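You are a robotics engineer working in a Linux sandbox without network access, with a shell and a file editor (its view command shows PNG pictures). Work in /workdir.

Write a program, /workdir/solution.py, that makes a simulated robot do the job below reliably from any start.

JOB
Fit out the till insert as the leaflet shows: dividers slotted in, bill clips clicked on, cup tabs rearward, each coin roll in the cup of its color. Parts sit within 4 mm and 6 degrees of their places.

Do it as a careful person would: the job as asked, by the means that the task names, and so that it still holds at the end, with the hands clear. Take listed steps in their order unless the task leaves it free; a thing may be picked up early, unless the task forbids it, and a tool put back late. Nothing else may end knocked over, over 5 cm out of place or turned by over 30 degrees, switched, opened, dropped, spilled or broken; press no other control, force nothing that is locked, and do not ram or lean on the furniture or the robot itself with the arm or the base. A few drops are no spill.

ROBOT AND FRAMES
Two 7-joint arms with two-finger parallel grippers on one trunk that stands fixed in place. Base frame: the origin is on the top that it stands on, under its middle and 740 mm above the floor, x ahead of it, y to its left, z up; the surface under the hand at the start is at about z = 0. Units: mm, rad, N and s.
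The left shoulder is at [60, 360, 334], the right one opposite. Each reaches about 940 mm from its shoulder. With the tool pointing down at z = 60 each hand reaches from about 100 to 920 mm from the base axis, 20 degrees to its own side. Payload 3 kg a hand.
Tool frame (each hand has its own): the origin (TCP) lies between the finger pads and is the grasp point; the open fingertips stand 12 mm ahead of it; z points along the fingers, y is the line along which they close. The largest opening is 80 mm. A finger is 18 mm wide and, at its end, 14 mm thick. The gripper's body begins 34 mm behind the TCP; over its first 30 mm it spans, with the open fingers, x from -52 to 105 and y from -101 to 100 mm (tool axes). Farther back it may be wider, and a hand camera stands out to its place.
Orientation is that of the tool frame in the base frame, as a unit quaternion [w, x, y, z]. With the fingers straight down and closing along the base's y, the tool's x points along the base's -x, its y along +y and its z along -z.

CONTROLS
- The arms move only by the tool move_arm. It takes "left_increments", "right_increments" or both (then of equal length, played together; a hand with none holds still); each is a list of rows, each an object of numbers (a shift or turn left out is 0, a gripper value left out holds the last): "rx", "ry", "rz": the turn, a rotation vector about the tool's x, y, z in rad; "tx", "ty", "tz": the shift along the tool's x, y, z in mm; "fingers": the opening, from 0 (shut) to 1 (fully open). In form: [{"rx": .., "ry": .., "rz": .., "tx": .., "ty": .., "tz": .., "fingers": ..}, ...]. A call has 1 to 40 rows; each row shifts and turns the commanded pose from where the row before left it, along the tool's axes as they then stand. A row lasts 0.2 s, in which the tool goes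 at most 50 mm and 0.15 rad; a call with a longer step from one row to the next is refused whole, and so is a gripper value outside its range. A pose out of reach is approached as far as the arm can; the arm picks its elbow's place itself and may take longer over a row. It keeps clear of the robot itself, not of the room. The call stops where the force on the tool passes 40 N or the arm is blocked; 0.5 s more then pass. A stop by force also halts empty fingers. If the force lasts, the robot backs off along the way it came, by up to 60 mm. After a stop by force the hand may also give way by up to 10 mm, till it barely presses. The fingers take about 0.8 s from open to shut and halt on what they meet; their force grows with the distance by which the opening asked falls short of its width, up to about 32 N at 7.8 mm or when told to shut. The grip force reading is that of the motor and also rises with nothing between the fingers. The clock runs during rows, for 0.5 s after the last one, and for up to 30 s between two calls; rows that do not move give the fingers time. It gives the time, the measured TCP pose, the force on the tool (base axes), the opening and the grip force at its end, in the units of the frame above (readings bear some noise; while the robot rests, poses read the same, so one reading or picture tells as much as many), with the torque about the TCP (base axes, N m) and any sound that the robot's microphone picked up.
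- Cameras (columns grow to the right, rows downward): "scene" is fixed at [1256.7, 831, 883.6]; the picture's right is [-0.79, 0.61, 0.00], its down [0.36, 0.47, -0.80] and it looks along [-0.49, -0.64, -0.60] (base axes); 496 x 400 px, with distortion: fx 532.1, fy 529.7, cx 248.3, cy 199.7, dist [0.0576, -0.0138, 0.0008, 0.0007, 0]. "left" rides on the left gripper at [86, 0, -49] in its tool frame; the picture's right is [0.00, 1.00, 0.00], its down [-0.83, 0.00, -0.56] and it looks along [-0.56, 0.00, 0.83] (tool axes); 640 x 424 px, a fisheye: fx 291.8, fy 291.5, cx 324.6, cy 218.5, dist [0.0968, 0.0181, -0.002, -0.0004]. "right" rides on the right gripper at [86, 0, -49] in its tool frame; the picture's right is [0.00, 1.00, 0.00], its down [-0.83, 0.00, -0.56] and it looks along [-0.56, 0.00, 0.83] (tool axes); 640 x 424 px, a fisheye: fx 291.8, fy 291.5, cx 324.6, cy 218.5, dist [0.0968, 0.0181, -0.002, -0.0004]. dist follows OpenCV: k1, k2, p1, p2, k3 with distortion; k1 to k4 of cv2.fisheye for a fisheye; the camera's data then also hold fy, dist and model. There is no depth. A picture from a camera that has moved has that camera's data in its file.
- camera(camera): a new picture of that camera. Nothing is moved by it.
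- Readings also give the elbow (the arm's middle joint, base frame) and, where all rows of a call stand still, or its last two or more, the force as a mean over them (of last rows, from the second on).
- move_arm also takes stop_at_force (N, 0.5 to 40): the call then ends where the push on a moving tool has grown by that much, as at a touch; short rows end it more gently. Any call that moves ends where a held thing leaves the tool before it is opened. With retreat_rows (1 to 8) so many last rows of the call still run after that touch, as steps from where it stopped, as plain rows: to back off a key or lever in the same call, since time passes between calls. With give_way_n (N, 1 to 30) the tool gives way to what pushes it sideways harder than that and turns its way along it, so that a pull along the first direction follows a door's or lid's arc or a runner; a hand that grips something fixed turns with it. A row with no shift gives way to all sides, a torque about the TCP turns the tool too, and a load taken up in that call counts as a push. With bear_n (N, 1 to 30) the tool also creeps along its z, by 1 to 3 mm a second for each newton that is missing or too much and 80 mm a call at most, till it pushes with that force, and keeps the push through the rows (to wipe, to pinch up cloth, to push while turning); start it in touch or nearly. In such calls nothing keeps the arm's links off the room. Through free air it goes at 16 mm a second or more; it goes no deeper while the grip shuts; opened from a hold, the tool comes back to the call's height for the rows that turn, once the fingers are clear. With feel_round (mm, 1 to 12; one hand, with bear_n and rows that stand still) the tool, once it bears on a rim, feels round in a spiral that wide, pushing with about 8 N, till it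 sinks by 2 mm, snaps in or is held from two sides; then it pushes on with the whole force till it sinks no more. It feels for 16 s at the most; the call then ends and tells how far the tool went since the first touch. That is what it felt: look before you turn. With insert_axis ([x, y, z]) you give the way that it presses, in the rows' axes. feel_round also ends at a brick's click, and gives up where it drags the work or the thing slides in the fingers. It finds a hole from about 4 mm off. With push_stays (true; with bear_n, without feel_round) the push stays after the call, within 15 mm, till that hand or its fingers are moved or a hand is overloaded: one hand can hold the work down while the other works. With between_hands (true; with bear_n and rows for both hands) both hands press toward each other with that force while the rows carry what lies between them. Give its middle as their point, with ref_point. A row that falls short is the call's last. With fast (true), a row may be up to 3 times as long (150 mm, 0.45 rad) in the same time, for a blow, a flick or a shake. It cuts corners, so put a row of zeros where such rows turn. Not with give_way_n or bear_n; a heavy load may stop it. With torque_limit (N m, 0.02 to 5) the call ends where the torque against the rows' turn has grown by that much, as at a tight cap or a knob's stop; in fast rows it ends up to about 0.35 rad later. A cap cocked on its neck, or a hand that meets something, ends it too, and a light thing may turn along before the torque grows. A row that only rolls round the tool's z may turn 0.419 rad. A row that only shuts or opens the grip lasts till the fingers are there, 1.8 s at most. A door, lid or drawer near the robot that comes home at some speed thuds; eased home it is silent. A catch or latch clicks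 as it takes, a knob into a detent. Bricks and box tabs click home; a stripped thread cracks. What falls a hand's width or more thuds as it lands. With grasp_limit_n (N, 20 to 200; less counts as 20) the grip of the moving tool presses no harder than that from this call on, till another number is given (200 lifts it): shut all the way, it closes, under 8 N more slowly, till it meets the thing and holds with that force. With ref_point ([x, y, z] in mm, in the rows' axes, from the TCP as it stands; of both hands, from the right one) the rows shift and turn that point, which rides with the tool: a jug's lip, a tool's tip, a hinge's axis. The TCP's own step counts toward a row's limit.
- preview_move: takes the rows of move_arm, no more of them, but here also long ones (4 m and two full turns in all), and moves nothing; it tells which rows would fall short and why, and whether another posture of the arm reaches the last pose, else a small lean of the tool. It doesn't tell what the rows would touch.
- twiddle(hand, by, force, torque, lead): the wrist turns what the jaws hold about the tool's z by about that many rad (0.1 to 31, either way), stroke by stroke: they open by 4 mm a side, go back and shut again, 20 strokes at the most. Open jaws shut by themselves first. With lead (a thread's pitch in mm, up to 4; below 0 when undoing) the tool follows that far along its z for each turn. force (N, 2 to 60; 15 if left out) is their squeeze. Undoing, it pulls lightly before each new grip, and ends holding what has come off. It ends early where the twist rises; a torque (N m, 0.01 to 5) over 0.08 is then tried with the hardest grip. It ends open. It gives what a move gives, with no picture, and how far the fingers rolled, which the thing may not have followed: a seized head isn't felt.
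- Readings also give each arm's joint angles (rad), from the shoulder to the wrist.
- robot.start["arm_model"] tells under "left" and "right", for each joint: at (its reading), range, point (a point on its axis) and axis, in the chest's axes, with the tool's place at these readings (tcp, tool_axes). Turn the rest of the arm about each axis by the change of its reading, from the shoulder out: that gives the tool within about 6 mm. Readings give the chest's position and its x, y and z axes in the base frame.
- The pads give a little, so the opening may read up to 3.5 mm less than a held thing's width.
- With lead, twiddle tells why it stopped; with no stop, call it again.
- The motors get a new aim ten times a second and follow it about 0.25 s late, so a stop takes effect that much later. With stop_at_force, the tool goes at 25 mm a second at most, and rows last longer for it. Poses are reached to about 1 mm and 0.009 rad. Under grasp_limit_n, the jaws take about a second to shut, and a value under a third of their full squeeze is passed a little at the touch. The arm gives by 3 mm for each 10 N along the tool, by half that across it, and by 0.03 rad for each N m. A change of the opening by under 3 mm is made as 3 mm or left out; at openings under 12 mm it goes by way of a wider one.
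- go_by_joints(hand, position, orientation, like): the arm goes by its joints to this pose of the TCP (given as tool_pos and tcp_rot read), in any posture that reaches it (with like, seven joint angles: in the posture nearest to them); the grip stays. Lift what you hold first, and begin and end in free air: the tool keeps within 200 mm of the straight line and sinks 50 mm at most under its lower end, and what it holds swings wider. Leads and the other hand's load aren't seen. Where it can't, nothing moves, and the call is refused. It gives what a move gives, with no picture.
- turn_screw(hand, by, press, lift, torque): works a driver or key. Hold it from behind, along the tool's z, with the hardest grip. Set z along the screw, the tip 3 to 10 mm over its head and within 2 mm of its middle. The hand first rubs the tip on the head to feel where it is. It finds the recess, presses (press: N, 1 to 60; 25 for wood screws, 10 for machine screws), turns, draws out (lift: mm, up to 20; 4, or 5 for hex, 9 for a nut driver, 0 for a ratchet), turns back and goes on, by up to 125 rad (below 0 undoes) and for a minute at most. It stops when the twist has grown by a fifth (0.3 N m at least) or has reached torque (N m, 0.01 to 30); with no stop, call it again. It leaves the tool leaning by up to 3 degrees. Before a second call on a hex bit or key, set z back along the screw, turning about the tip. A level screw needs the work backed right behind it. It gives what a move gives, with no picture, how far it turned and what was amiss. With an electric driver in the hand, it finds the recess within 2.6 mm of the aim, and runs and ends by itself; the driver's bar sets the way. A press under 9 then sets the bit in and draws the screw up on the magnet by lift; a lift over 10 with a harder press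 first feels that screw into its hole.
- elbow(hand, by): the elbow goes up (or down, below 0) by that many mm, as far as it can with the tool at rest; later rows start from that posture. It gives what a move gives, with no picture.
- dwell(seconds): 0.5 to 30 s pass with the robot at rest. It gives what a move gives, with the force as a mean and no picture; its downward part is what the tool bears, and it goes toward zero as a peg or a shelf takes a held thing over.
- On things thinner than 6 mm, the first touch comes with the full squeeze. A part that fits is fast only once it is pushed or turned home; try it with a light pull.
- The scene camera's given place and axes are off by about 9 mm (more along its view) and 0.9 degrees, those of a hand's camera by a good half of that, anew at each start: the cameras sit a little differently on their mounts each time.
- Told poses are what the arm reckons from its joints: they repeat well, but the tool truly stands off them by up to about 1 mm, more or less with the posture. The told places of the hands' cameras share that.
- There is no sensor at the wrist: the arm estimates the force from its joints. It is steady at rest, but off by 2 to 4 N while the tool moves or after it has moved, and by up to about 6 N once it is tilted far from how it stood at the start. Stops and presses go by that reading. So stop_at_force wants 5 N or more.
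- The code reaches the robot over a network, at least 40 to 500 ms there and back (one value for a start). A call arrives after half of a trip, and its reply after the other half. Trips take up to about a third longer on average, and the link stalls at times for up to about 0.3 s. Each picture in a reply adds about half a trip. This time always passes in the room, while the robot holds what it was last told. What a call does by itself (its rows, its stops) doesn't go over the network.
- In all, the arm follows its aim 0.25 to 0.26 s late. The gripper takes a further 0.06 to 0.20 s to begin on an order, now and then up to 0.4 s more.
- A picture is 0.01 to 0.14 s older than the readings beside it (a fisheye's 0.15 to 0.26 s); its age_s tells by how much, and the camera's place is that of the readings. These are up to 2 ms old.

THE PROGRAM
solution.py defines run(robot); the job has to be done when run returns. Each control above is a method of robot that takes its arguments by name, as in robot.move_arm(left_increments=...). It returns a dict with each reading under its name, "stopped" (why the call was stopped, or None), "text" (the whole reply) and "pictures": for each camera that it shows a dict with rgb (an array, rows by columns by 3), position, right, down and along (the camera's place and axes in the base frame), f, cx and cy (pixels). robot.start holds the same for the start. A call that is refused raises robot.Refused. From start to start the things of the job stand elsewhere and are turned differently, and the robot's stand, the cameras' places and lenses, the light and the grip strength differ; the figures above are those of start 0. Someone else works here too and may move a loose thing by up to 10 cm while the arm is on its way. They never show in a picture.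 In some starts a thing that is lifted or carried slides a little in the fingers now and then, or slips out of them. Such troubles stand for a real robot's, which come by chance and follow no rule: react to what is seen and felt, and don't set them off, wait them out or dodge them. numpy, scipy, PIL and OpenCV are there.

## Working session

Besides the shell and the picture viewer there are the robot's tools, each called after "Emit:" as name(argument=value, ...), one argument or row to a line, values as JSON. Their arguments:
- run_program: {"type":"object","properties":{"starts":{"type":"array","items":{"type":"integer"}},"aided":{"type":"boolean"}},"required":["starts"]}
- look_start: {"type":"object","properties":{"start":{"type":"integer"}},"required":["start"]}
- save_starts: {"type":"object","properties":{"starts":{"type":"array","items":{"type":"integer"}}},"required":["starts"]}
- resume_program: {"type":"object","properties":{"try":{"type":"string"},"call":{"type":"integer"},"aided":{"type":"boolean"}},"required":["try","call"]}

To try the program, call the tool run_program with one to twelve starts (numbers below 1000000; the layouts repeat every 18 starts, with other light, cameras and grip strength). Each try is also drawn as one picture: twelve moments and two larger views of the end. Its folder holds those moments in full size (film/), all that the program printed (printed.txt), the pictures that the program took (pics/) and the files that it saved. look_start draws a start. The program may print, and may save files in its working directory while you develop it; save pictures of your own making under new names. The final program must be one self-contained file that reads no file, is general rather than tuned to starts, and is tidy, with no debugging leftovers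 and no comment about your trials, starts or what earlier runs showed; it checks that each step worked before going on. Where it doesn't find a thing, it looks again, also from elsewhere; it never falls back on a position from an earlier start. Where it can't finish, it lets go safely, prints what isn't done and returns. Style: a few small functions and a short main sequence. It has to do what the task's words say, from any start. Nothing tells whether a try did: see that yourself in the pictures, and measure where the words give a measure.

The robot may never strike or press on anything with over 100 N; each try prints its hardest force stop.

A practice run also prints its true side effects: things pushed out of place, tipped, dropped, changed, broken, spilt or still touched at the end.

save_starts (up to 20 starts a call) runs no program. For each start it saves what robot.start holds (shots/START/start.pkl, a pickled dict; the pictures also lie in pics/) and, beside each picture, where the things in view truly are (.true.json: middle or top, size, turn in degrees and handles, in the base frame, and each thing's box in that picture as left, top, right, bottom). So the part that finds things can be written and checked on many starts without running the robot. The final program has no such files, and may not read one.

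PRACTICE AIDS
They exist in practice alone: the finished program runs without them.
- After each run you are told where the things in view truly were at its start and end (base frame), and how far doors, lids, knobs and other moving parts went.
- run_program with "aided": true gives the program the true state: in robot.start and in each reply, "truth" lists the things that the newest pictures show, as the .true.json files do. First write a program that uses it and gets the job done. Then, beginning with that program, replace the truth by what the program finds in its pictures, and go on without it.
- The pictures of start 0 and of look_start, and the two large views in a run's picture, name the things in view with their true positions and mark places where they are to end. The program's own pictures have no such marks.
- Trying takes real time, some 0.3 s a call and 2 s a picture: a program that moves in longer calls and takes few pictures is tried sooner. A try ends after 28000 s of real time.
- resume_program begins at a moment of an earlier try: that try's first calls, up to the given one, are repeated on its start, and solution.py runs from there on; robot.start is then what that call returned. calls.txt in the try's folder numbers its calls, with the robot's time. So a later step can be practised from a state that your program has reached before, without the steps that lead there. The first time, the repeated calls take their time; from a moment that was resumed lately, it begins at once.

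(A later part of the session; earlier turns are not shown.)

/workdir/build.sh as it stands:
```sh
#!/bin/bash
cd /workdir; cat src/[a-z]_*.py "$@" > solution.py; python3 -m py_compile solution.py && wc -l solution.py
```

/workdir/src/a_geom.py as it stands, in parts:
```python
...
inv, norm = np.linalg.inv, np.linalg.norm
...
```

Emit:
run_program(
  starts=[56,59,63,66],
  aided=true,
)

```text
start 56: the program ran to its end; ended at 616 s after 317 calls; force stops 0; side effects: none; picture: runs/035_start56/film.png
truly, at the start (base frame, mm): till insert middle [543.0, 69.0, 22.0], turned 90.0 degrees; long divider middle [447.0, 350.0, 22.0], turned 90.0 degrees; short divider middle [605.0, 239.0, 22.0], turned -180.0 degrees; short divider middle [605.0, 279.0, 22.0], turned -180.0 degrees; nickel cup middle [578.0, -213.0, 31.0], turned 104.0 degrees; nickel roll middle [470.0, -148.0, 15.0], turned 90.0 degrees; dime cup middle [582.0, -311.0, 31.0], turned 66.0 degrees; dime roll middle [524.0, 451.0, 13.0], turned 90.0 degrees; quarter cup middle [465.0, -325.0, 31.0], turned 92.0 degrees; quarter roll middle [521.0, 342.0, 16.0], turned 130.0 degrees; dollar cup middle [465.0, -237.0, 31.0], turned 95.0 degrees; dollar roll middle [600.0, -148.0, 18.0], turned 90.0 degrees; bill clip middle [640.0, 337.0, 27.0], turned 90.0 degrees; bill clip middle [640.0, 395.0, 27.0], turned 90.0 degrees; bill clip middle [639.0, 453.0, 27.0], turned 90.0 degrees; divider tray middle [564.0, 351.0, 17.0], turned 90.0 degrees
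truly, at the end (base frame, mm): till insert middle [543.0, 70.0, 22.0], turned 90.0 degrees; long divider middle [585.0, 70.0, 22.0], turned 90.0 degrees; short divider middle [503.0, 109.0, 22.0], turned -179.0 degrees; short divider middle [503.0, 31.0, 22.0], turned -180.0 degrees; nickel cup middle [578.0, -213.0, 31.0], turned 104.0 degrees; nickel roll middle [470.0, -148.0, 15.0], turned 90.0 degrees; dime cup middle [582.0, -311.0, 31.0], turned 66.0 degrees; dime roll middle [524.0, 451.0, 13.0], turned 90.0 degrees; quarter cup middle [465.0, -325.0, 31.0], turned 92.0 degrees; quarter roll middle [521.0, 342.0, 16.0], turned 130.0 degrees; dollar cup middle [465.0, -237.0, 31.0], turned 95.0 degrees; dollar roll middle [600.0, -148.0, 18.0], turned 90.0 degrees; bill clip middle [640.0, 337.0, 27.0], turned 90.0 degrees; bill clip middle [640.0, 395.0, 27.0], turned 90.0 degrees; bill clip middle [639.0, 453.0, 27.0], turned 90.0 degrees; divider tray middle [564.0, 351.0, 17.0], turned 90.0 degrees
Trying again: the long divider is not in its place.
{0, 1, 2}
VERDICT divider x3 1.1mm 1deg; cup x4 457.9mm 24deg; roll x4 425.6mm 40deg; clip x3 355.8mm 0deg;

start 59: the program ran to its end; ended at 542 s after 287 calls; force stops 0; side effects: none; picture: runs/035_start59/film.png
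truly, at the start (base frame, mm): till insert middle [507.0, 47.0, 22.0], turned 92.0 degrees; long divider middle [430.0, 338.0, 22.0], turned 91.0 degrees; short divider middle [589.0, 228.0, 22.0], turned -179.0 degrees; short divider middle [589.0, 268.0, 22.0], turned -179.0 degrees; nickel cup middle [595.0, -237.0, 31.0], turned 86.0 degrees; nickel roll middle [470.0, -148.0, 15.0], turned 90.0 degrees; dime cup middle [595.0, -325.0, 31.0], turned 89.0 degrees; dime roll middle [509.0, 323.0, 13.0], turned -113.0 degrees; quarter cup middle [465.0, -325.0, 31.0], turned 92.0 degrees; quarter roll middle [507.0, 379.0, 16.0], turned 91.0 degrees; dollar cup middle [465.0, -237.0, 31.0], turned 95.0 degrees; dollar roll middle [600.0, -148.0, 18.0], turned 90.0 degrees; bill clip middle [623.0, 325.0, 27.0], turned 91.0 degrees; bill clip middle [623.0, 383.0, 27.0], turned 91.0 degrees; bill clip middle [562.0, 476.0, 19.0], turned -14.0 degrees; divider tray middle [548.0, 339.0, 17.0], turned 91.0 degrees
truly, at the end (base frame, mm): till insert middle [508.0, 48.0, 22.0], turned 92.0 degrees; long divider middle [549.0, 49.0, 22.0], turned 92.0 degrees; short divider middle [466.0, 85.0, 22.0], turned -179.0 degrees; short divider middle [468.0, 8.0, 22.0], turned -178.0 degrees; nickel cup middle [595.0, -237.0, 31.0], turned 86.0 degrees; nickel roll middle [470.0, -148.0, 15.0], turned 90.0 degrees; dime cup middle [595.0, -325.0, 31.0], turned 89.0 degrees; dime roll middle [509.0, 323.0, 13.0], turned -113.0 degrees; quarter cup middle [465.0, -325.0, 31.0], turned 92.0 degrees; quarter roll middle [507.0, 379.0, 16.0], turned 91.0 degrees; dollar cup middle [465.0, -237.0, 31.0], turned 95.0 degrees; dollar roll middle [600.0, -148.0, 18.0], turned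 90.0 degrees; bill clip middle [623.0, 326.0, 27.0], turned 91.0 degrees; bill clip middle [623.0, 384.0, 27.0], turned 91.0 degrees; bill clip middle [562.0, 476.0, 19.0], turned -14.0 degrees; divider tray middle [548.0, 339.0, 17.0], turned 91.0 degrees
Trying again: the long divider is not in its place.
{0, 1, 2}
VERDICT divider x3 0.8mm 1deg; cup x4 427.8mm 6deg; roll x4 315.3mm 25deg; clip x3 381.5mm 106deg;

start 63: the program ran to its end; ended at 557 s after 288 calls; force stops 0; side effects: none; picture: runs/035_start63/film.png
truly, at the start (base frame, mm): till insert middle [512.0, 54.0, 22.0], turned 89.0 degrees; long divider middle [412.0, 377.0, 22.0], turned 81.0 degrees; short divider middle [551.0, 242.0, 22.0], turned 171.0 degrees; short divider middle [557.0, 282.0, 22.0], turned 171.0 degrees; nickel cup middle [599.0, -235.0, 31.0], turned 86.0 degrees; nickel roll middle [474.0, -146.0, 15.0], turned 90.0 degrees; dime cup middle [598.0, -323.0, 31.0], turned 89.0 degrees; dime roll middle [504.0, 464.0, 13.0], turned 81.0 degrees; quarter cup middle [468.0, -323.0, 31.0], turned 92.0 degrees; quarter roll middle [495.0, 405.0, 16.0], turned 81.0 degrees; dollar cup middle [471.0, -247.0, 31.0], turned 93.0 degrees; dollar roll middle [604.0, -146.0, 18.0], turned 90.0 degrees; bill clip middle [509.0, 324.0, 14.0], turned 138.0 degrees; bill clip middle [609.0, 390.0, 27.0], turned 81.0 degrees; bill clip middle [679.0, 487.0, 17.0], turned -112.0 degrees; coin cup tray middle [534.0, -238.0, 6.0], turned 90.0 degrees
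truly, at the end (base frame, mm): till insert middle [512.0, 56.0, 22.0], turned 89.0 degrees; long divider middle [555.0, 55.0, 22.0], turned 89.0 degrees; short divider middle [471.0, 18.0, 22.0], turned 179.0 degrees; short divider middle [473.0, 96.0, 22.0], turned 179.0 degrees; nickel cup middle [599.0, -235.0, 31.0], turned 86.0 degrees; nickel roll middle [474.0, -146.0, 15.0], turned 90.0 degrees; dime cup middle [598.0, -323.0, 31.0], turned 89.0 degrees; dime roll middle [504.0, 464.0, 13.0], turned 81.0 degrees; quarter cup middle [468.0, -323.0, 31.0], turned 92.0 degrees; quarter roll middle [495.0, 405.0, 16.0], turned 81.0 degrees; dollar cup middle [471.0, -247.0, 31.0], turned 93.0 degrees; dollar roll middle [604.0, -146.0, 18.0], turned 90.0 degrees; bill clip middle [509.0, 324.0, 14.0], turned 138.0 degrees; bill clip middle [609.0, 390.0, 27.0], turned 81.0 degrees; bill clip middle [679.0, 487.0, 17.0], turned -112.0 degrees; divider tray middle [528.0, 359.0, 17.0], turned 81.0 degrees
Trying again: the long divider is not in its place.
{0, 1, 2}
VERDICT divider x3 1.5mm 0deg; cup x4 429.6mm 4deg; roll x4 450.5mm 8deg; clip x3 433.0mm 159deg;

start 66: the program ran to its end; ended at 522 s after 289 calls; force stops 0; side effects: none; picture: runs/035_start66/film.png
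truly, at the start (base frame, mm): till insert middle [524.0, -50.0, 22.0], turned 90.0 degrees; long divider middle [434.0, 230.0, 22.0], turned 90.0 degrees; short divider middle [592.0, 118.0, 22.0], turned 180.0 degrees; short divider middle [592.0, 158.0, 22.0], turned 180.0 degrees; nickel cup middle [595.0, -337.0, 31.0], turned 86.0 degrees; nickel roll middle [496.0, -276.0, 15.0], turned 82.0 degrees; dime cup middle [595.0, -425.0, 31.0], turned 89.0 degrees; dime roll middle [512.0, 330.0, 13.0], turned 90.0 degrees; quarter cup middle [465.0, -425.0, 31.0], turned 92.0 degrees; quarter roll middle [512.0, 270.0, 16.0], turned 90.0 degrees; dollar cup middle [465.0, -337.0, 31.0], turned 95.0 degrees; dollar roll middle [600.0, -248.0, 18.0], turned 90.0 degrees; bill clip middle [627.0, 215.0, 27.0], turned 90.0 degrees; bill clip middle [627.0, 273.0, 27.0], turned 90.0 degrees; bill clip middle [559.0, 365.0, 12.0], turned -4.0 degrees; divider tray middle [552.0, 230.0, 17.0], turned 90.0 degrees
truly, at the end (base frame, mm): till insert middle [525.0, -49.0, 22.0], turned 90.0 degrees; long divider middle [567.0, -49.0, 22.0], turned 90.0 degrees; short divider middle [485.0, -11.0, 22.0], turned -180.0 degrees; short divider middle [485.0, -88.0, 22.0], turned 0.0 degrees; nickel cup middle [595.0, -337.0, 31.0], turned 86.0 degrees; nickel roll middle [496.0, -276.0, 15.0], turned 82.0 degrees; dime cup middle [595.0, -425.0, 31.0], turned 89.0 degrees; dime roll middle [512.0, 328.0, 14.0], turned 90.0 degrees; quarter cup middle [465.0, -425.0, 31.0], turned 92.0 degrees; quarter roll middle [512.0, 270.0, 17.0], turned 90.0 degrees; dollar cup middle [465.0, -337.0, 31.0], turned 95.0 degrees; dollar roll middle [600.0, -248.0, 18.0], turned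 90.0 degrees; bill clip middle [627.0, 214.0, 27.0], turned 90.0 degrees; bill clip middle [627.0, 272.0, 27.0], turned 90.0 degrees; bill clip middle [559.0, 365.0, 12.0], turned -4.0 degrees; coin cup tray middle [530.0, -340.0, 6.0], turned 90.0 degrees
Trying again: the long divider is not in its place.
{0, 1, 2}
VERDICT divider x3 1.2mm 0deg; cup x4 433.6mm 5deg; roll x4 420.1mm 8deg; clip x3 357.8mm 94deg;
```

```bash
cd /workdir; ./build.sh; cp solution.py final_v2.py; awk 'length>120' solution.py | wc -l; diff final_v1.py final_v2.py
```

```text
1280 solution.py
0
222a223,228
> def rib_tops_shape():
>     """The short lines across the tops of the long divider's ribs, which tell its two faces apart."""
>     lines = [np.array([[x + off, y, 35] for y in (2.5, 8)]) for x in SLOT_YS for off in (-5.6, -3, 3, 5.6)]
>     return Shape(divider_shape(231).blocks, lines, 1.2, [], [])
> 
> 
260a267
> RIB_TOPS = rib_tops_shape()
492a500,504
> def ribs_match(views, at, blocks):
>     """How well the long divider's ribs show on the face where this pose has them."""
>     return max(agreement(views, RIB_TOPS, at @ pose(x), blocks) for x in (-3, -1.5, 0, 1.5, 3))
> 
> 
495a508,509
>     if name == "long divider":
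>         at = max((at, at @ pose(yaw=180)), key=lambda way_round: ribs_match(views, way_round, blocks))
971,972c985,986
<         tool, swings = self.arm.tool, (0, -8, 8) if spread[4] else (0,)
<         fits = [fit([view], self.part.shape, tool @ pose(pitch=swing) @ self.grip, spread, tool) for swing in swings]
---
>         tool, starts = self.arm.tool, [pose(pitch=8 * k) if spread[4] else pose(y=spread[1] * k) for k in (0, -1, 1)]
>         fits = [fit([view], self.part.shape, tool @ start @ self.grip, spread, tool) for start in starts]
994c1008
<     for share, back, enough in ((1, 36, 0.36), (0.5, 28, 0.22)):
---
>     for share, back, enough in ((1, 36, 0.36), (0.5, 28, 0.28)):
```

Emit:
run_program(
  starts=[1016,1017,1018,1019,1020,1021],
)

```text
start 1016: the program ran to its end; ended at 1112 s after 599 calls; force stops 0; side effects: none; picture: runs/036_start1016/film.png
truly, at the start (base frame, mm): till insert middle [506.0, 54.0, 22.0], turned 89.0 degrees; long divider middle [429.0, 336.0, 22.0], turned 93.0 degrees; short divider middle [592.0, 232.0, 22.0], turned -177.0 degrees; short divider middle [590.0, 272.0, 22.0], turned -177.0 degrees; nickel cup middle [595.0, -237.0, 31.0], turned 86.0 degrees; nickel roll middle [470.0, -148.0, 15.0], turned 90.0 degrees; dime cup middle [595.0, -325.0, 31.0], turned 89.0 degrees; dime roll middle [501.0, 440.0, 13.0], turned 93.0 degrees; quarter cup middle [465.0, -325.0, 31.0], turned 92.0 degrees; quarter roll middle [504.0, 380.0, 16.0], turned 93.0 degrees; dollar cup middle [466.0, -220.0, 31.0], turned -96.0 degrees; dollar roll middle [569.0, -149.0, 18.0], turned 108.0 degrees; bill clip middle [622.0, 331.0, 27.0], turned 93.0 degrees; bill clip middle [619.0, 389.0, 27.0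], turned 93.0 degrees; bill clip middle [616.0, 447.0, 27.0], turned 93.0 degrees; divider tray middle [546.0, 342.0, 17.0], turned 93.0 degrees
truly, at the end (base frame, mm): till insert middle [502.0, 55.0, 22.0], turned 89.0 degrees; long divider middle [544.0, 54.0, 22.0], turned 89.0 degrees; short divider middle [464.0, 94.0, 22.0], turned 179.0 degrees; short divider middle [461.0, 17.0, 22.0], turned 179.0 degrees; nickel cup middle [594.0, -34.0, 31.0], turned 89.0 degrees; nickel roll middle [594.0, -35.0, 19.0], turned 89.0 degrees; dime cup middle [596.0, 24.0, 31.0], turned 89.0 degrees; dime roll middle [595.0, 24.0, 18.0], turned 89.0 degrees; quarter cup middle [597.0, 82.0, 31.0], turned 89.0 degrees; quarter roll middle [597.0, 82.0, 21.0], turned 88.0 degrees; dollar cup middle [597.0, 140.0, 31.0], turned 89.0 degrees; dollar roll middle [599.0, 140.0, 22.0], turned 89.0 degrees; bill clip middle [414.0, -20.0, 29.0], turned 89.0 degrees; bill clip middle [416.0, 57.0, 29.0], turned 88.0 degrees; bill clip middle [418.0, 135.0, 29.0], turned 89.0 degrees; divider tray middle [546.0, 342.0, 17.0], turned 93.0 degrees
Done.

start 1017: the program ran to its end; ended at 1067 s after 669 calls; force stops 0; side effects: none; picture: runs/036_start1017/film.png
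truly, at the start (base frame, mm): till insert middle [512.0, 54.0, 22.0], turned 89.0 degrees; long divider middle [412.0, 377.0, 22.0], turned 81.0 degrees; short divider middle [551.0, 242.0, 22.0], turned 171.0 degrees; short divider middle [557.0, 282.0, 22.0], turned 171.0 degrees; nickel cup middle [599.0, -235.0, 31.0], turned 86.0 degrees; nickel roll middle [474.0, -146.0, 15.0], turned 90.0 degrees; dime cup middle [598.0, -323.0, 31.0], turned 89.0 degrees; dime roll middle [504.0, 464.0, 13.0], turned 81.0 degrees; quarter cup middle [468.0, -323.0, 31.0], turned 92.0 degrees; quarter roll middle [495.0, 405.0, 16.0], turned 81.0 degrees; dollar cup middle [471.0, -247.0, 31.0], turned 93.0 degrees; dollar roll middle [604.0, -146.0, 18.0], turned 90.0 degrees; bill clip middle [509.0, 324.0, 14.0], turned 138.0 degrees; bill clip middle [609.0, 390.0, 27.0], turned 81.0 degrees; bill clip middle [679.0, 487.0, 17.0], turned -112.0 degrees; coin cup tray middle [534.0, -238.0, 6.0], turned 90.0 degrees
truly, at the end (base frame, mm): till insert middle [512.0, 55.0, 22.0], turned 89.0 degrees; long divider middle [555.0, 53.0, 22.0], turned 89.0 degrees; short divider middle [471.0, 16.0, 22.0], turned 179.0 degrees; short divider middle [474.0, 94.0, 22.0], turned 178.0 degrees; nickel cup middle [605.0, -34.0, 31.0], turned 89.0 degrees; nickel roll middle [605.0, -33.0, 19.0], turned 89.0 degrees; dime cup middle [606.0, 23.0, 31.0], turned 89.0 degrees; dime roll middle [606.0, 23.0, 18.0], turned 88.0 degrees; quarter cup middle [608.0, 82.0, 31.0], turned 89.0 degrees; quarter roll middle [607.0, 81.0, 20.0], turned 89.0 degrees; dollar cup middle [609.0, 138.0, 31.0], turned 89.0 degrees; dollar roll middle [609.0, 139.0, 22.0], turned 89.0 degrees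; bill clip middle [426.0, 57.0, 29.0], turned 89.0 degrees; bill clip middle [425.0, -20.0, 29.0], turned 89.0 degrees; bill clip middle [428.0, 135.0, 29.0], turned 89.0 degrees; divider tray middle [529.0, 359.0, 17.0], turned 81.0 degrees
Trying again: the clip is not where it was.
Done.

start 1018: the program ran to its end; ended at 1177 s after 625 calls; force stops 0; side effects: none; picture: runs/036_start1018/film.png
truly, at the start (base frame, mm): till insert middle [526.0, -28.0, 22.0], turned 91.0 degrees; long divider middle [436.0, 252.0, 22.0], turned 91.0 degrees; short divider middle [595.0, 142.0, 22.0], turned -179.0 degrees; short divider middle [595.0, 182.0, 22.0], turned -179.0 degrees; nickel cup middle [595.0, -337.0, 31.0], turned 86.0 degrees; nickel roll middle [512.0, -425.0, 15.0], turned 154.0 degrees; dime cup middle [595.0, -425.0, 31.0], turned 89.0 degrees; dime roll middle [512.0, 353.0, 13.0], turned 91.0 degrees; quarter cup middle [441.0, -427.0, 31.0], turned -1.0 degrees; quarter roll middle [509.0, 250.0, 16.0], turned 99.0 degrees; dollar cup middle [465.0, -337.0, 31.0], turned 95.0 degrees; dollar roll middle [600.0, -248.0, 18.0], turned 90.0 degrees; bill clip middle [630.0, 240.0, 27.0], turned 91.0 degrees; bill clip middle [629.0, 298.0, 27.0], turned 91.0 degrees; bill clip middle [644.0, 339.0, 14.0], turned -107.0 degrees; divider tray middle [554.0, 254.0, 17.0], turned 91.0 degrees
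truly, at the end (base frame, mm): till insert middle [527.0, -30.0, 22.0], turned 91.0 degrees; long divider middle [569.0, -29.0, 22.0], turned 91.0 degrees; short divider middle [487.0, -70.0, 22.0], turned 1.0 degrees; short divider middle [487.0, 9.0, 22.0], turned -179.0 degrees; nickel cup middle [623.0, -115.0, 31.0], turned 91.0 degrees; nickel roll middle [623.0, -115.0, 19.0], turned 91.0 degrees; dime cup middle [623.0, -57.0, 31.0], turned 91.0 degrees; dime roll middle [623.0, -58.0, 18.0], turned 90.0 degrees; quarter cup middle [622.0, 2.0, 31.0], turned 91.0 degrees; quarter roll middle [621.0, 1.0, 20.0], turned 90.0 degrees; dollar cup middle [621.0, 59.0, 31.0], turned 91.0 degrees; dollar roll middle [621.0, 58.0, 22.0], turned 91.0 degrees; bill clip middle [442.0, -109.0, 29.0], turned 91.0 degrees; bill clip middle [441.0, -31.0, 29.0], turned 91.0 degrees; bill clip middle [440.0, 46.0, 29.0], turned 91.0 degrees; coin cup tray middle [530.0, -340.0, 6.0], turned 90.0 degrees
Done.

start 1019: the program ran to its end; ended at 1153 s after 629 calls; force stops 0; side effects: none; picture: runs/036_start1019/film.png
truly, at the start (base frame, mm): till insert middle [509.0, 51.0, 22.0], turned 91.0 degrees; long divider middle [428.0, 363.0, 22.0], turned 87.0 degrees; short divider middle [581.0, 245.0, 22.0], turned 177.0 degrees; short divider middle [582.0, 285.0, 22.0], turned 177.0 degrees; nickel cup middle [603.0, -239.0, 31.0], turned 84.0 degrees; nickel roll middle [482.0, -145.0, 15.0], turned 88.0 degrees; dime cup middle [600.0, -327.0, 31.0], turned 87.0 degrees; dime roll middle [510.0, 460.0, 13.0], turned 87.0 degrees; quarter cup middle [438.0, -324.0, 31.0], turned -11.0 degrees; quarter roll middle [507.0, 400.0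, 16.0], turned 87.0 degrees; dollar cup middle [473.0, -234.0, 31.0], turned 93.0 degrees; dollar roll middle [612.0, -151.0, 18.0], turned 88.0 degrees; bill clip middle [620.0, 340.0, 27.0], turned 87.0 degrees; bill clip middle [623.0, 398.0, 27.0], turned 87.0 degrees; bill clip middle [631.0, 460.0, 16.0], turned 71.0 degrees; divider tray middle [546.0, 358.0, 17.0], turned 87.0 degrees
truly, at the end (base frame, mm): till insert middle [509.0, 52.0, 22.0], turned 91.0 degrees; long divider middle [552.0, 53.0, 22.0], turned 91.0 degrees; short divider middle [468.0, 90.0, 22.0], turned -179.0 degrees; short divider middle [470.0, 12.0, 22.0], turned -179.0 degrees; nickel cup middle [605.0, -31.0, 31.0], turned 92.0 degrees; nickel roll middle [605.0, -29.0, 19.0], turned -88.0 degrees; dime cup middle [605.0, 25.0, 31.0], turned 91.0 degrees; dime roll middle [604.0, 25.0, 17.0], turned 92.0 degrees; quarter cup middle [603.0, 84.0, 31.0], turned 91.0 degrees; quarter roll middle [603.0, 83.0, 20.0], turned 91.0 degrees; dollar cup middle [602.0, 141.0, 31.0], turned 91.0 degrees; dollar roll middle [601.0, 141.0, 22.0], turned 92.0 degrees; bill clip middle [425.0, -27.0, 29.0], turned 92.0 degrees; bill clip middle [423.0, 50.0, 29.0], turned 91.0 degrees; bill clip middle [421.0, 128.0, 29.0], turned 91.0 degrees; divider tray middle [546.0, 358.0, 17.0], turned 87.0 degrees
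Done.

start 1020: the program ran to its end; ended at 887 s after 589 calls; force stops 0; side effects: none; picture: runs/036_start1020/film.png
truly, at the start (base frame, mm): till insert middle [524.0, -50.0, 22.0], turned 90.0 degrees; long divider middle [434.0, 230.0, 22.0], turned 90.0 degrees; short divider middle [592.0, 118.0, 22.0], turned 180.0 degrees; short divider middle [592.0, 158.0, 22.0], turned 180.0 degrees; nickel cup middle [595.0, -337.0, 31.0], turned 86.0 degrees; nickel roll middle [496.0, -276.0, 15.0], turned 82.0 degrees; dime cup middle [595.0, -425.0, 31.0], turned 89.0 degrees; dime roll middle [512.0, 330.0, 13.0], turned 90.0 degrees; quarter cup middle [465.0, -425.0, 31.0], turned 92.0 degrees; quarter roll middle [512.0, 270.0, 16.0], turned 90.0 degrees; dollar cup middle [465.0, -337.0, 31.0], turned 95.0 degrees; dollar roll middle [600.0, -248.0, 18.0], turned 90.0 degrees; bill clip middle [627.0, 215.0, 27.0], turned 90.0 degrees; bill clip middle [627.0, 273.0, 27.0], turned 90.0 degrees; bill clip middle [559.0, 365.0, 12.0], turned -4.0 degrees; coin cup tray middle [530.0, -340.0, 6.0], turned 90.0 degrees
truly, at the end (base frame, mm): till insert middle [525.0, -50.0, 22.0], turned 90.0 degrees; long divider middle [567.0, -49.0, 22.0], turned 90.0 degrees; short divider middle [485.0, -11.0, 22.0], turned -179.0 degrees; short divider middle [484.0, -89.0, 22.0], turned 0.0 degrees; nickel cup middle [621.0, -136.0, 31.0], turned 90.0 degrees; nickel roll middle [620.0, -136.0, 19.0], turned -90.0 degrees; dime cup middle [620.0, -79.0, 31.0], turned 90.0 degrees; dime roll middle [620.0, -79.0, 18.0], turned 90.0 degrees; quarter cup middle [620.0, -21.0, 31.0], turned 90.0 degrees; quarter roll middle [620.0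, -21.0, 20.0], turned 90.0 degrees; dollar cup middle [620.0, 38.0, 31.0], turned 90.0 degrees; dollar roll middle [620.0, 38.0, 22.0], turned 91.0 degrees; bill clip middle [439.0, -127.0, 29.0], turned 90.0 degrees; bill clip middle [439.0, -50.0, 29.0], turned 90.0 degrees; bill clip middle [439.0, 28.0, 29.0], turned 90.0 degrees; coin cup tray middle [530.0, -340.0, 6.0], turned 90.0 degrees
Done.

start 1021: the program ran to its end; ended at 1032 s after 618 calls; force stops 0; side effects: none; picture: runs/036_start1021/film.png
truly, at the start (base frame, mm): till insert middle [524.0, -50.0, 22.0], turned 90.0 degrees; long divider middle [411.0, 228.0, 22.0], turned 91.0 degrees; short divider middle [571.0, 120.0, 22.0], turned -179.0 degrees; short divider middle [570.0, 160.0, 22.0], turned -179.0 degrees; nickel cup middle [610.0, -333.0, 31.0], turned -17.0 degrees; nickel roll middle [521.0, -216.0, 15.0], turned -88.0 degrees; dime cup middle [595.0, -425.0, 31.0], turned 89.0 degrees; dime roll middle [486.0, 330.0, 13.0], turned 91.0 degrees; quarter cup middle [465.0, -425.0, 31.0], turned 92.0 degrees; quarter roll middle [487.0, 270.0, 16.0], turned 91.0 degrees; dollar cup middle [465.0, -337.0, 31.0], turned 95.0 degrees; dollar roll middle [699.0, -249.0, 14.0], turned 178.0 degrees; bill clip middle [649.0, 207.0, 14.0], turned -102.0 degrees; bill clip middle [603.0, 276.0, 27.0], turned 91.0 degrees; bill clip middle [601.0, 334.0, 27.0], turned 91.0 degrees; divider tray middle [528.0, 231.0, 17.0], turned 91.0 degrees
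truly, at the end (base frame, mm): till insert middle [522.0, -51.0, 22.0], turned 89.0 degrees; long divider middle [564.0, -52.0, 22.0], turned 89.0 degrees; short divider middle [483.0, -12.0, 22.0], turned 179.0 degrees; short divider middle [482.0, -89.0, 22.0], turned -1.0 degrees; nickel cup middle [617.0, -138.0, 31.0], turned 89.0 degrees; nickel roll middle [617.0, -139.0, 19.0], turned -91.0 degrees; dime cup middle [617.0, -81.0, 31.0], turned 90.0 degrees; dime roll middle [616.0, -82.0, 17.0], turned 89.0 degrees; quarter cup middle [618.0, -23.0, 31.0], turned 89.0 degrees; quarter roll middle [618.0, -23.0, 21.0], turned 89.0 degrees; dollar cup middle [618.0, 36.0, 31.0], turned 90.0 degrees; dollar roll middle [618.0, 35.0, 22.0], turned 90.0 degrees; bill clip middle [437.0, 28.0, 29.0], turned 89.0 degrees; bill clip middle [436.0, -127.0, 29.0], turned 90.0 degrees; bill clip middle [436.0, -49.0, 29.0], turned 90.0 degrees; coin cup tray middle [530.0, -340.0, 6.0], turned 90.0 degrees
Done.
```

```bash
cd /workdir; cat > ck.py <<'E'
import sys,numpy as np
# per line: start, then x y z yaw for: insert long short short (cup roll)x4 clip x3
for l in sys.stdin:
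    v=l.split()
    if not v: continue
    A=np.array(v[1:],float).reshape(15,4); I=A[0]; a=np.radians(I[3]-90); R=np.array([[np.cos(a),np.sin(a)],[-np.sin(a),np.cos(a)]])
    P=(A[:,:2]-I[:2])@R.T; D=(A[:,3]-I[3]+180)%360-180; E=[];G=[]
    def add(i,S,z,d): E.append(min(np.linalg.norm(np.r_[P[i]-s,A[i,2]-z]) for s in S)); G.append(abs(d))
    add(1,[(41.7,0)],22,D[1])
    for i in (2,3): add(i,[(-41,-38.7),(-41,38.7)],22,D[i]%180-90)
    for k,(y,z) in enumerate(zip((-87,-29,29,87),(19,17.5,20.5,22))):
        add(4+2*k,[(95,y)],31,D[4+2*k]); add(5+2*k,[(95,y)],z,(D[5+2*k]+90)%180-90)
    for i in (12,13,14): add(i,[(-86,y) for y in (-77.3,0,77.3)],29,D[i])
    ok=max(E)<4 and max(G)<6 and abs(P[2,1]-P[3,1])>70 and np.diff(np.sort(P[12:,1])).min()>70
    print(v[0],'worst %.1f mm (item %d), %.0f deg'%(max(E),np.argmax(E),max(G)),'OK' if ok else 'FAIL')
E
python3 ck.py <<'E'
1016 502 55 22 89 544 54 22 89 464 94 22 179 461 17 22 179 594 -34 31 89 594 -35 19 89 596 24 31 89 595 24 18 89 597 82 31 89 597 82 21 88 597 140 31 89 599 140 22 89 414 -20 29 89 416 57 29 88 418 135 29 89
1017 512 55 22 89 555 53 22 89 471 16 22 179 474 94 22 178 605 -34 31 89 605 -33 19 89 606 23 31 89 606 23 18 88 608 82 31 89 607 81 20 89 609 138 31 89 609 139 22 89 426 57 29 89 425 -20 29 89 428 135 29 89
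1018 527 -30 22 91 569 -29 22 91 487 -70 22 1 487 9 22 -179 623 -115 31 91 623 -115 19 91 623 -57 31 91 623 -58 18 90 622 2 31 91 621 1 20 90 621 59 31 91 621 58 22 91 442 -109 29 91 441 -31 29 91 440 46 29 91
1019 509 52 22 91 552 53 22 91 468 90 22 -179 470 12 22 -179 605 -31 31 92 605 -29 19 -88 605 25 31 91 604 25 17 92 603 84 31 91 603 83 20 91 602 141 31 91 601 141 22 92 425 -27 29 92 423 50 29 91 421 128 29 91
1020 525 -50 22 90 567 -49 22 90 485 -11 22 -179 484 -89 22 0 621 -136 31 90 620 -136 19 -90 620 -79 31 90 620 -79 18 90 620 -21 31 90 620 -21 20 90 620 38 31 90 620 38 22 91 439 -127 29 90 439 -50 29 90 439 28 29 90
1021 522 -51 22 89 564 -52 22 89 483 -12 22 179 482 -89 22 -1 617 -138 31 89 617 -139 19 -91 617 -81 31 90 616 -82 17 89 618 -23 31 89 618 -23 21 89 618 36 31 90 618 35 22 90 437 28 29 89 436 -127 29 90 436 -49 29 90
E
```

```text
1016 worst 2.4 mm (item 1), 1 deg OK
1017 worst 2.4 mm (item 9), 1 deg OK
1018 worst 2.0 mm (item 2), 1 deg OK
1019 worst 4.4 mm (item 4), 1 deg FAIL
1020 worst 1.4 mm (item 3), 1 deg OK
1021 worst 2.2 mm (item 3), 1 deg OK
```

Emit:
run_program(
  starts=[1022,1023,1024,1025,1026,1028],
)

```text
start 1022: the program ran to its end; ended at 2166 s after 1045 calls; force stops 0; side effects: none; picture: runs/037_start1022/film.png
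truly, at the start (base frame, mm): till insert middle [516.0, 65.0, 22.0], turned 89.0 degrees; long divider middle [443.0, 366.0, 22.0], turned 86.0 degrees; short divider middle [593.0, 243.0, 22.0], turned 176.0 degrees; short divider middle [595.0, 283.0, 22.0], turned 176.0 degrees; nickel cup middle [593.0, -232.0, 31.0], turned 84.0 degrees; nickel roll middle [472.0, -138.0, 15.0], turned 88.0 degrees; dime cup middle [563.0, -321.0, 31.0], turned 0.0 degrees; dime roll middle [527.0, 460.0, 13.0], turned 86.0 degrees; quarter cup middle [459.0, -314.0, 31.0], turned 90.0 degrees; quarter roll middle [512.0, 365.0, 16.0], turned -65.0 degrees; dollar cup middle [463.0, -226.0, 31.0], turned 93.0 degrees; dollar roll middle [602.0, -143.0, 18.0], turned 88.0 degrees; bill clip middle [634.0, 338.0, 27.0], turned 87.0 degrees; bill clip middle [642.0, 386.0, 14.0], turned -88.0 degrees; bill clip middle [643.0, 454.0, 27.0], turned 86.0 degrees; divider tray middle [560.0, 358.0, 17.0], turned 86.0 degrees
truly, at the end (base frame, mm): till insert middle [514.0, 63.0, 22.0], turned 90.0 degrees; long divider middle [557.0, 62.0, 22.0], turned 90.0 degrees; short divider middle [474.0, 24.0, 22.0], turned 179.0 degrees; short divider middle [475.0, 101.0, 22.0], turned 179.0 degrees; nickel cup middle [609.0, -24.0, 31.0], turned 90.0 degrees; nickel roll middle [472.0, -138.0, 15.0], turned 88.0 degrees; dime cup middle [609.0, 33.0, 31.0], turned 90.0 degrees; dime roll middle [528.0, 459.0, 14.0], turned 86.0 degrees; quarter cup middle [609.0, 90.0, 31.0], turned 90.0 degrees; quarter roll middle [512.0, 365.0, 17.0], turned -65.0 degrees; dollar cup middle [609.0, 152.0, 40.0], turned -90.0 degrees; dollar roll middle [602.0, -143.0, 18.0], turned 88.0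 degrees; bill clip middle [428.0, -14.0, 29.0], turned 90.0 degrees; bill clip middle [429.0, 140.0, 29.0], turned 89.0 degrees; bill clip middle [428.0, 63.0, 29.0], turned 90.0 degrees; divider tray middle [560.0, 357.0, 17.0], turned 86.0 degrees
Trying again: the grey cup is not in the hand.
Trying again: the grey cup is not where it was.
Trying again: the grey cup is not where it was.
Trying again: the grey cup is not where it was.
Trying again: the grey cup is not where it was.
Trying again: the grey cup is not where it was.
Trying again: the grey cup is not in its place.
Trying again: the grey cup has slipped in the hand.
Giving up: too many attempts have failed.
Not done: grey cup, blue roll, green roll, orange roll, grey roll.

start 1023: the program ran to its end; ended at 1022 s after 638 calls; force stops 0; side effects: none; picture: runs/037_start1023/film.png
truly, at the start (base frame, mm): till insert middle [512.0, 48.0, 22.0], turned 90.0 degrees; long divider middle [440.0, 359.0, 22.0], turned 83.0 degrees; short divider middle [583.0, 229.0, 22.0], turned 173.0 degrees; short divider middle [588.0, 269.0, 22.0], turned 173.0 degrees; nickel cup middle [615.0, -220.0, 31.0], turned 44.0 degrees; nickel roll middle [469.0, -142.0, 15.0], turned 90.0 degrees; dime cup middle [594.0, -319.0, 31.0], turned 89.0 degrees; dime roll middle [544.0, 471.0, 13.0], turned -90.0 degrees; quarter cup middle [464.0, -319.0, 31.0], turned 92.0 degrees; quarter roll middle [523.0, 332.0, 16.0], turned 58.0 degrees; dollar cup middle [464.0, -231.0, 31.0], turned 95.0 degrees; dollar roll middle [599.0, -142.0, 18.0], turned 90.0 degrees; bill clip middle [630.0, 321.0, 27.0], turned 83.0 degrees; bill clip middle [637.0, 379.0, 27.0], turned 83.0 degrees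; bill clip middle [644.0, 437.0, 27.0], turned 83.0 degrees; coin cup tray middle [529.0, -234.0, 6.0], turned 90.0 degrees
truly, at the end (base frame, mm): till insert middle [511.0, 49.0, 22.0], turned 90.0 degrees; long divider middle [554.0, 49.0, 22.0], turned 90.0 degrees; short divider middle [472.0, 87.0, 22.0], turned 180.0 degrees; short divider middle [470.0, 10.0, 22.0], turned 180.0 degrees; nickel cup middle [606.0, -38.0, 31.0], turned 91.0 degrees; nickel roll middle [606.0, -38.0, 19.0], turned -89.0 degrees; dime cup middle [606.0, 20.0, 31.0], turned 90.0 degrees; dime roll middle [606.0, 19.0, 17.0], turned -90.0 degrees; quarter cup middle [606.0, 78.0, 31.0], turned 90.0 degrees; quarter roll middle [605.0, 78.0, 21.0], turned 90.0 degrees; dollar cup middle [606.0, 136.0, 31.0], turned 90.0 degrees; dollar roll middle [605.0, 136.0, 22.0], turned 91.0 degrees; bill clip middle [425.0, -28.0, 29.0], turned 91.0 degrees; bill clip middle [425.0, 127.0, 29.0], turned 91.0 degrees; bill clip middle [425.0, 49.0, 29.0], turned 90.0 degrees; divider tray middle [557.0, 345.0, 17.0], turned 83.0 degrees
Trying again: the blue cup is not where it was.
Done.

start 1024: the program ran to its end; ended at 940 s after 601 calls; force stops 0; side effects: none; picture: runs/037_start1024/film.png
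truly, at the start (base frame, mm): till insert middle [507.0, 50.0, 22.0], turned 87.0 degrees; long divider middle [419.0, 340.0, 22.0], turned 89.0 degrees; short divider middle [575.0, 226.0, 22.0], turned 179.0 degrees; short divider middle [575.0, 266.0, 22.0], turned 179.0 degrees; nickel cup middle [647.0, -224.0, 31.0], turned 88.0 degrees; nickel roll middle [489.0, -149.0, 15.0], turned 88.0 degrees; dime cup middle [596.0, -317.0, 31.0], turned 31.0 degrees; dime roll middle [497.0, 439.0, 13.0], turned 89.0 degrees; quarter cup middle [478.0, -326.0, 31.0], turned 90.0 degrees; quarter roll middle [500.0, 354.0, 16.0], turned 39.0 degrees; dollar cup middle [481.0, -238.0, 31.0], turned 93.0 degrees; dollar roll middle [619.0, -153.0, 18.0], turned 88.0 degrees; bill clip middle [611.0, 322.0, 27.0], turned 89.0 degrees; bill clip middle [612.0, 380.0, 27.0], turned 89.0 degrees; bill clip middle [647.0, 436.0, 16.0], turned 36.0 degrees; divider tray middle [536.0, 338.0, 17.0], turned 89.0 degrees
truly, at the end (base frame, mm): till insert middle [506.0, 49.0, 22.0], turned 87.0 degrees; long divider middle [548.0, 46.0, 22.0], turned 87.0 degrees; short divider middle [464.0, 12.0, 22.0], turned 176.0 degrees; short divider middle [468.0, 90.0, 22.0], turned 177.0 degrees; nickel cup middle [596.0, -44.0, 31.0], turned 87.0 degrees; nickel roll middle [597.0, -44.0, 19.0], turned 87.0 degrees; dime cup middle [599.0, 14.0, 31.0], turned 87.0 degrees; dime roll middle [599.0, 14.0, 17.0], turned 86.0 degrees; quarter cup middle [603.0, 73.0, 31.0], turned 87.0 degrees; quarter roll middle [603.0, 72.0, 20.0], turned 87.0 degrees; dollar cup middle [605.0, 130.0, 31.0], turned 87.0 degrees; dollar roll middle [605.0, 131.0, 22.0], turned -93.0 degrees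; bill clip middle [416.0, -23.0, 29.0], turned 87.0 degrees; bill clip middle [420.0, 54.0, 29.0], turned 87.0 degrees; bill clip middle [425.0, 131.0, 29.0], turned 86.0 degrees; divider tray middle [536.0, 338.0, 17.0], turned 89.0 degrees
Done.

start 1025: the program ran to its end; ended at 1180 s after 642 calls; force stops 0; side effects: none; picture: runs/037_start1025/film.png
truly, at the start (base frame, mm): till insert middle [508.0, 43.0, 22.0], turned 90.0 degrees; long divider middle [443.0, 348.0, 22.0], turned 89.0 degrees; short divider middle [598.0, 232.0, 22.0], turned 179.0 degrees; short divider middle [598.0, 272.0, 22.0], turned 179.0 degrees; nickel cup middle [595.0, -237.0, 31.0], turned 86.0 degrees; nickel roll middle [470.0, -148.0, 15.0], turned 90.0 degrees; dime cup middle [595.0, -325.0, 31.0], turned 89.0 degrees; dime roll middle [522.0, 446.0, 13.0], turned 89.0 degrees; quarter cup middle [465.0, -325.0, 31.0], turned 92.0 degrees; quarter roll middle [521.0, 386.0, 16.0], turned 89.0 degrees; dollar cup middle [468.0, -223.0, 31.0], turned 14.0 degrees; dollar roll middle [600.0, -148.0, 18.0], turned 90.0 degrees; bill clip middle [573.0, 336.0, 14.0], turned -99.0 degrees; bill clip middle [636.0, 386.0, 27.0], turned 89.0 degrees; bill clip middle [658.0, 427.0, 14.0], turned 25.0 degrees; divider tray middle [560.0, 345.0, 17.0], turned 89.0 degrees
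truly, at the end (base frame, mm): till insert middle [508.0, 44.0, 22.0], turned 90.0 degrees; long divider middle [550.0, 44.0, 22.0], turned 90.0 degrees; short divider middle [468.0, 82.0, 22.0], turned -180.0 degrees; short divider middle [467.0, 4.0, 22.0], turned -180.0 degrees; nickel cup middle [602.0, -43.0, 31.0], turned 90.0 degrees; nickel roll middle [602.0, -43.0, 19.0], turned -89.0 degrees; dime cup middle [602.0, 15.0, 31.0], turned 91.0 degrees; dime roll middle [602.0, 15.0, 18.0], turned 89.0 degrees; quarter cup middle [602.0, 73.0, 31.0], turned 91.0 degrees; quarter roll middle [603.0, 72.0, 20.0], turned 90.0 degrees; dollar cup middle [602.0, 131.0, 31.0], turned 90.0 degrees; dollar roll middle [602.0, 131.0, 22.0], turned 90.0 degrees; bill clip middle [422.0, 44.0, 29.0], turned 91.0 degrees; bill clip middle [422.0, -34.0, 29.0], turned 90.0 degrees; bill clip middle [421.0, 121.0, 29.0], turned 90.0 degrees; divider tray middle [560.0, 345.0, 17.0], turned 89.0 degrees
Done.

start 1026: the program ran to its end; ended at 962 s after 639 calls; force stops 0; side effects: none; picture: runs/037_start1026/film.png
truly, at the start (base frame, mm): till insert middle [524.0, -50.0, 22.0], turned 90.0 degrees; long divider middle [416.0, 249.0, 22.0], turned 85.0 degrees; short divider middle [563.0, 123.0, 22.0], turned 175.0 degrees; short divider middle [567.0, 163.0, 22.0], turned 175.0 degrees; nickel cup middle [600.0, -327.0, 31.0], turned 89.0 degrees; nickel roll middle [471.0, -244.0, 15.0], turned 93.0 degrees; dime cup middle [605.0, -415.0, 31.0], turned 92.0 degrees; dime roll middle [502.0, 342.0, 13.0], turned 85.0 degrees; quarter cup middle [475.0, -421.0, 31.0], turned 95.0 degrees; quarter roll middle [497.0, 282.0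, 16.0], turned 85.0 degrees; dollar cup middle [471.0, -333.0, 31.0], turned 98.0 degrees; dollar roll middle [601.0, -238.0, 18.0], turned 93.0 degrees; bill clip middle [607.0, 217.0, 27.0], turned 85.0 degrees; bill clip middle [612.0, 275.0, 27.0], turned 85.0 degrees; bill clip middle [600.0, 381.0, 12.0], turned -70.0 degrees; divider tray middle [533.0, 238.0, 17.0], turned 85.0 degrees
truly, at the end (base frame, mm): till insert middle [525.0, -51.0, 22.0], turned 90.0 degrees; long divider middle [567.0, -51.0, 22.0], turned 90.0 degrees; short divider middle [486.0, -12.0, 22.0], turned 180.0 degrees; short divider middle [484.0, -90.0, 22.0], turned 0.0 degrees; nickel cup middle [621.0, -139.0, 31.0], turned 90.0 degrees; nickel roll middle [620.0, -140.0, 19.0], turned 90.0 degrees; dime cup middle [620.0, -80.0, 31.0], turned 90.0 degrees; dime roll middle [620.0, -79.0, 17.0], turned 90.0 degrees; quarter cup middle [620.0, -21.0, 31.0], turned 90.0 degrees; quarter roll middle [620.0, -22.0, 20.0], turned 89.0 degrees; dollar cup middle [620.0, 36.0, 31.0], turned 90.0 degrees; dollar roll middle [621.0, 36.0, 22.0], turned 90.0 degrees; bill clip middle [439.0, -128.0, 29.0], turned 90.0 degrees; bill clip middle [439.0, -50.0, 29.0], turned 90.0 degrees; bill clip middle [439.0, 27.0, 29.0], turned 90.0 degrees; coin cup tray middle [536.0, -333.0, 6.0], turned 93.0 degrees
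Trying again: the orange cup is not where it was.
Done.

start 1028: the program ran to its end; ended at 869 s after 582 calls; force stops 0; side effects: none; picture: runs/037_start1028/film.png
truly, at the start (base frame, mm): till insert middle [543.0, 69.0, 22.0], turned 90.0 degrees; long divider middle [447.0, 350.0, 22.0], turned 90.0 degrees; short divider middle [605.0, 240.0, 22.0], turned -180.0 degrees; short divider middle [605.0, 280.0, 22.0], turned -180.0 degrees; nickel cup middle [578.0, -213.0, 31.0], turned 104.0 degrees; nickel roll middle [470.0, -148.0, 15.0], turned 90.0 degrees; dime cup middle [582.0, -311.0, 31.0], turned 66.0 degrees; dime roll middle [524.0, 451.0, 13.0], turned 90.0 degrees; quarter cup middle [465.0, -325.0, 31.0], turned 92.0 degrees; quarter roll middle [520.0, 342.0, 16.0], turned 130.0 degrees; dollar cup middle [465.0, -237.0, 31.0], turned 95.0 degrees; dollar roll middle [600.0, -148.0, 18.0], turned 90.0 degrees; bill clip middle [640.0, 337.0, 27.0], turned 90.0 degrees; bill clip middle [640.0, 395.0, 27.0], turned 90.0 degrees; bill clip middle [639.0, 453.0, 27.0], turned 90.0 degrees; divider tray middle [564.0, 351.0, 17.0], turned 90.0 degrees
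truly, at the end (base frame, mm): till insert middle [544.0, 71.0, 22.0], turned 90.0 degrees; long divider middle [586.0, 71.0, 22.0], turned 90.0 degrees; short divider middle [504.0, 110.0, 22.0], turned 180.0 degrees; short divider middle [503.0, 32.0, 22.0], turned 180.0 degrees; nickel cup middle [640.0, -15.0, 31.0], turned 90.0 degrees; nickel roll middle [638.0, -15.0, 19.0], turned -90.0 degrees; dime cup middle [638.0, 42.0, 31.0], turned 91.0 degrees; dime roll middle [638.0, 42.0, 18.0], turned 90.0 degrees; quarter cup middle [638.0, 101.0, 31.0], turned 90.0 degrees; quarter roll middle [638.0, 101.0, 21.0], turned 90.0 degrees; dollar cup middle [638.0, 159.0, 31.0], turned 90.0 degrees; dollar roll middle [638.0, 158.0, 22.0], turned 90.0 degrees; bill clip middle [458.0, -6.0, 29.0], turned 90.0 degrees; bill clip middle [458.0, 72.0, 29.0], turned 91.0 degrees; bill clip middle [457.0, 149.0, 29.0], turned 91.0 degrees; divider tray middle [564.0, 351.0, 17.0], turned 90.0 degrees
Done.
```

```bash
cd /workdir; python3 ck.py <<'E'
1023 511 49 22 90 554 49 22 90 472 87 22 180 470 10 22 180 606 -38 31 91 606 -38 19 -89 606 20 31 90 606 19 17 -90 606 78 31 90 605 78 21 90 606 136 31 90 605 136 22 91 425 -28 29 91 425 127 29 91 425 49 29 90
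1024 506 49 22 87 548 46 22 87 464 12 22 176 468 90 22 177 596 -44 31 87 597 -44 19 87 599 14 31 87 599 14 17 86 603 73 31 87 603 72 20 87 605 130 31 87 605 131 22 -93 416 -23 29 87 420 54 29 87 425 131 29 86
1025 508 44 22 90 550 44 22 90 468 82 22 -180 467 4 22 -180 602 -43 31 90 602 -43 19 -89 602 15 31 91 602 15 18 89 602 73 31 91 603 72 20 90 602 131 31 90 602 131 22 90 422 44 29 91 422 -34 29 90 421 121 29 90
1026 525 -51 22 90 567 -51 22 90 486 -12 22 180 484 -90 22 0 621 -139 31 90 620 -140 19 90 620 -80 31 90 620 -79 17 90 620 -21 31 90 620 -22 20 89 620 36 31 90 621 36 22 90 439 -128 29 90 439 -50 29 90 439 27 29 90
1028 544 71 22 90 586 71 22 90 504 110 22 180 503 32 22 180 640 -15 31 90 638 -15 19 -90 638 42 31 91 638 42 18 90 638 101 31 90 638 101 21 90 638 159 31 90 638 158 22 90 458 -6 29 90 458 72 29 91 457 149 29 91
E
ls runs/037_start1022/pics/*.png | xargs -n1 basename | tr '\n' ' '
```

```text
1023 worst 2.1 mm (item 1), 1 deg OK
1024 worst 1.3 mm (item 4), 1 deg OK
1025 worst 1.3 mm (item 2), 1 deg OK
1026 worst 2.0 mm (item 1), 1 deg OK
1028 worst 1.5 mm (item 8), 1 deg OK
000_left.png 000_right.png 000_scene.png 005_left.png 009_left.png 013_left.png 017_left.png 021_left.png 024_left.png 029_right.png 033_right.png 037_right.png 041_right.png 045_right.png 049_right.png 052_right.png 056_right.png 062_left.png 066_left.png 070_left.png 076_left.png 082_left.png 095_left.png 098_right.png 1002_right.png 1005_right.png 1008_right.png 1011_right.png 1018_right.png 1021_right.png 1024_right.png 1027_right.png 1030_right.png 1033_right.png 1036_right.png 1039_right.png 1042_right.png 1046_left.png 1049_left.png 1052_left.png 1055_left.png 1058_left.png 1061_left.png 1066_right.png 1069_right.png 1072_right.png 1076_left.png 1079_left.png 1082_left.png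 1086_left.png 1091_left.png 1102_left.png 117_left.png 120_left.png 126_left.png 131_left.png 144_left.png 147_right.png 164_left.png 167_left.png 173_left.png 178_left.png 190_left.png 193_right.png 211_left.png 214_left.png 218_left.png 224_left.png 236_left.png 254_left.png 257_left.png 261_left.png 266_left.png 278_left.png 284_left.png 302_left.png 305_left.png 309_right.png 312_right.png 316_right.png 321_left.png 324_left.png 327_left.png 333_left.png 338_left.png 351_right.png 354_right.png 359_right.png 373_right.png 386_right.png 390_right.png 394_right.png 399_right.png 411_right.png 422_right.png 425_right.png 429_right.png 435_right.png 446_right.png 457_right.png 461_right.png 465_right.png 470_right.png 481_right.png 493_right.png 496_right.png 500_right.png 505_right.png 521_right.png 524_right.png 527_right.png 530_right.png 533_right.png 536_right.png 539_right.png 543_right.png 546_right.png 551_left.png 554_left.png 557_left.png 560_left.png 564_left.png 567_left.png 571_right.png 574_right.png 577_right.png 581_left.png 584_left.png 587_left.png 592_right.png 600_right.png 603_right.png 606_right.png 609_right.png 612_right.png 615_right.png 618_right.png 621_right.png 624_right.png 629_left.png 632_left.png 635_left.png 638_left.png 641_left.png 644_left.png 648_right.png 651_right.png 654_right.png 659_left.png 662_left.png 665_left.png 670_right.png 675_right.png 682_right.png 685_right.png 688_right.png 691_right.png 695_right.png 698_right.png 701_right.png 704_right.png 707_right.png 711_left.png 714_left.png 717_left.png 720_left.png 723_left.png 727_left.png 731_right.png 734_right.png 737_right.png 741_right.png 748_right.png 751_right.png 754_right.png 757_right.png 760_right.png 763_right.png 767_right.png 770_right.png 773_right.png 777_left.png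 780_left.png 783_left.png 786_left.png 789_left.png 792_left.png 797_right.png 800_right.png 803_right.png 807_left.png 810_left.png 813_left.png 818_right.png 825_right.png 828_right.png 831_right.png 834_right.png 837_right.png 841_right.png 844_right.png 847_right.png 850_right.png 854_left.png 857_left.png 860_left.png 863_left.png 866_left.png 869_left.png 873_right.png 877_right.png 880_right.png 884_left.png 887_left.png 890_left.png 895_right.png 902_right.png 905_right.png 908_right.png 911_right.png 914_right.png 917_right.png 920_right.png 923_right.png 927_right.png 931_left.png 934_left.png 937_left.png 940_left.png 943_left.png 946_left.png 950_right.png 953_right.png 956_right.png 960_left.png 963_left.png 967_left.png 972_right.png 977_right.png 988_right.png 999_right.png 
```

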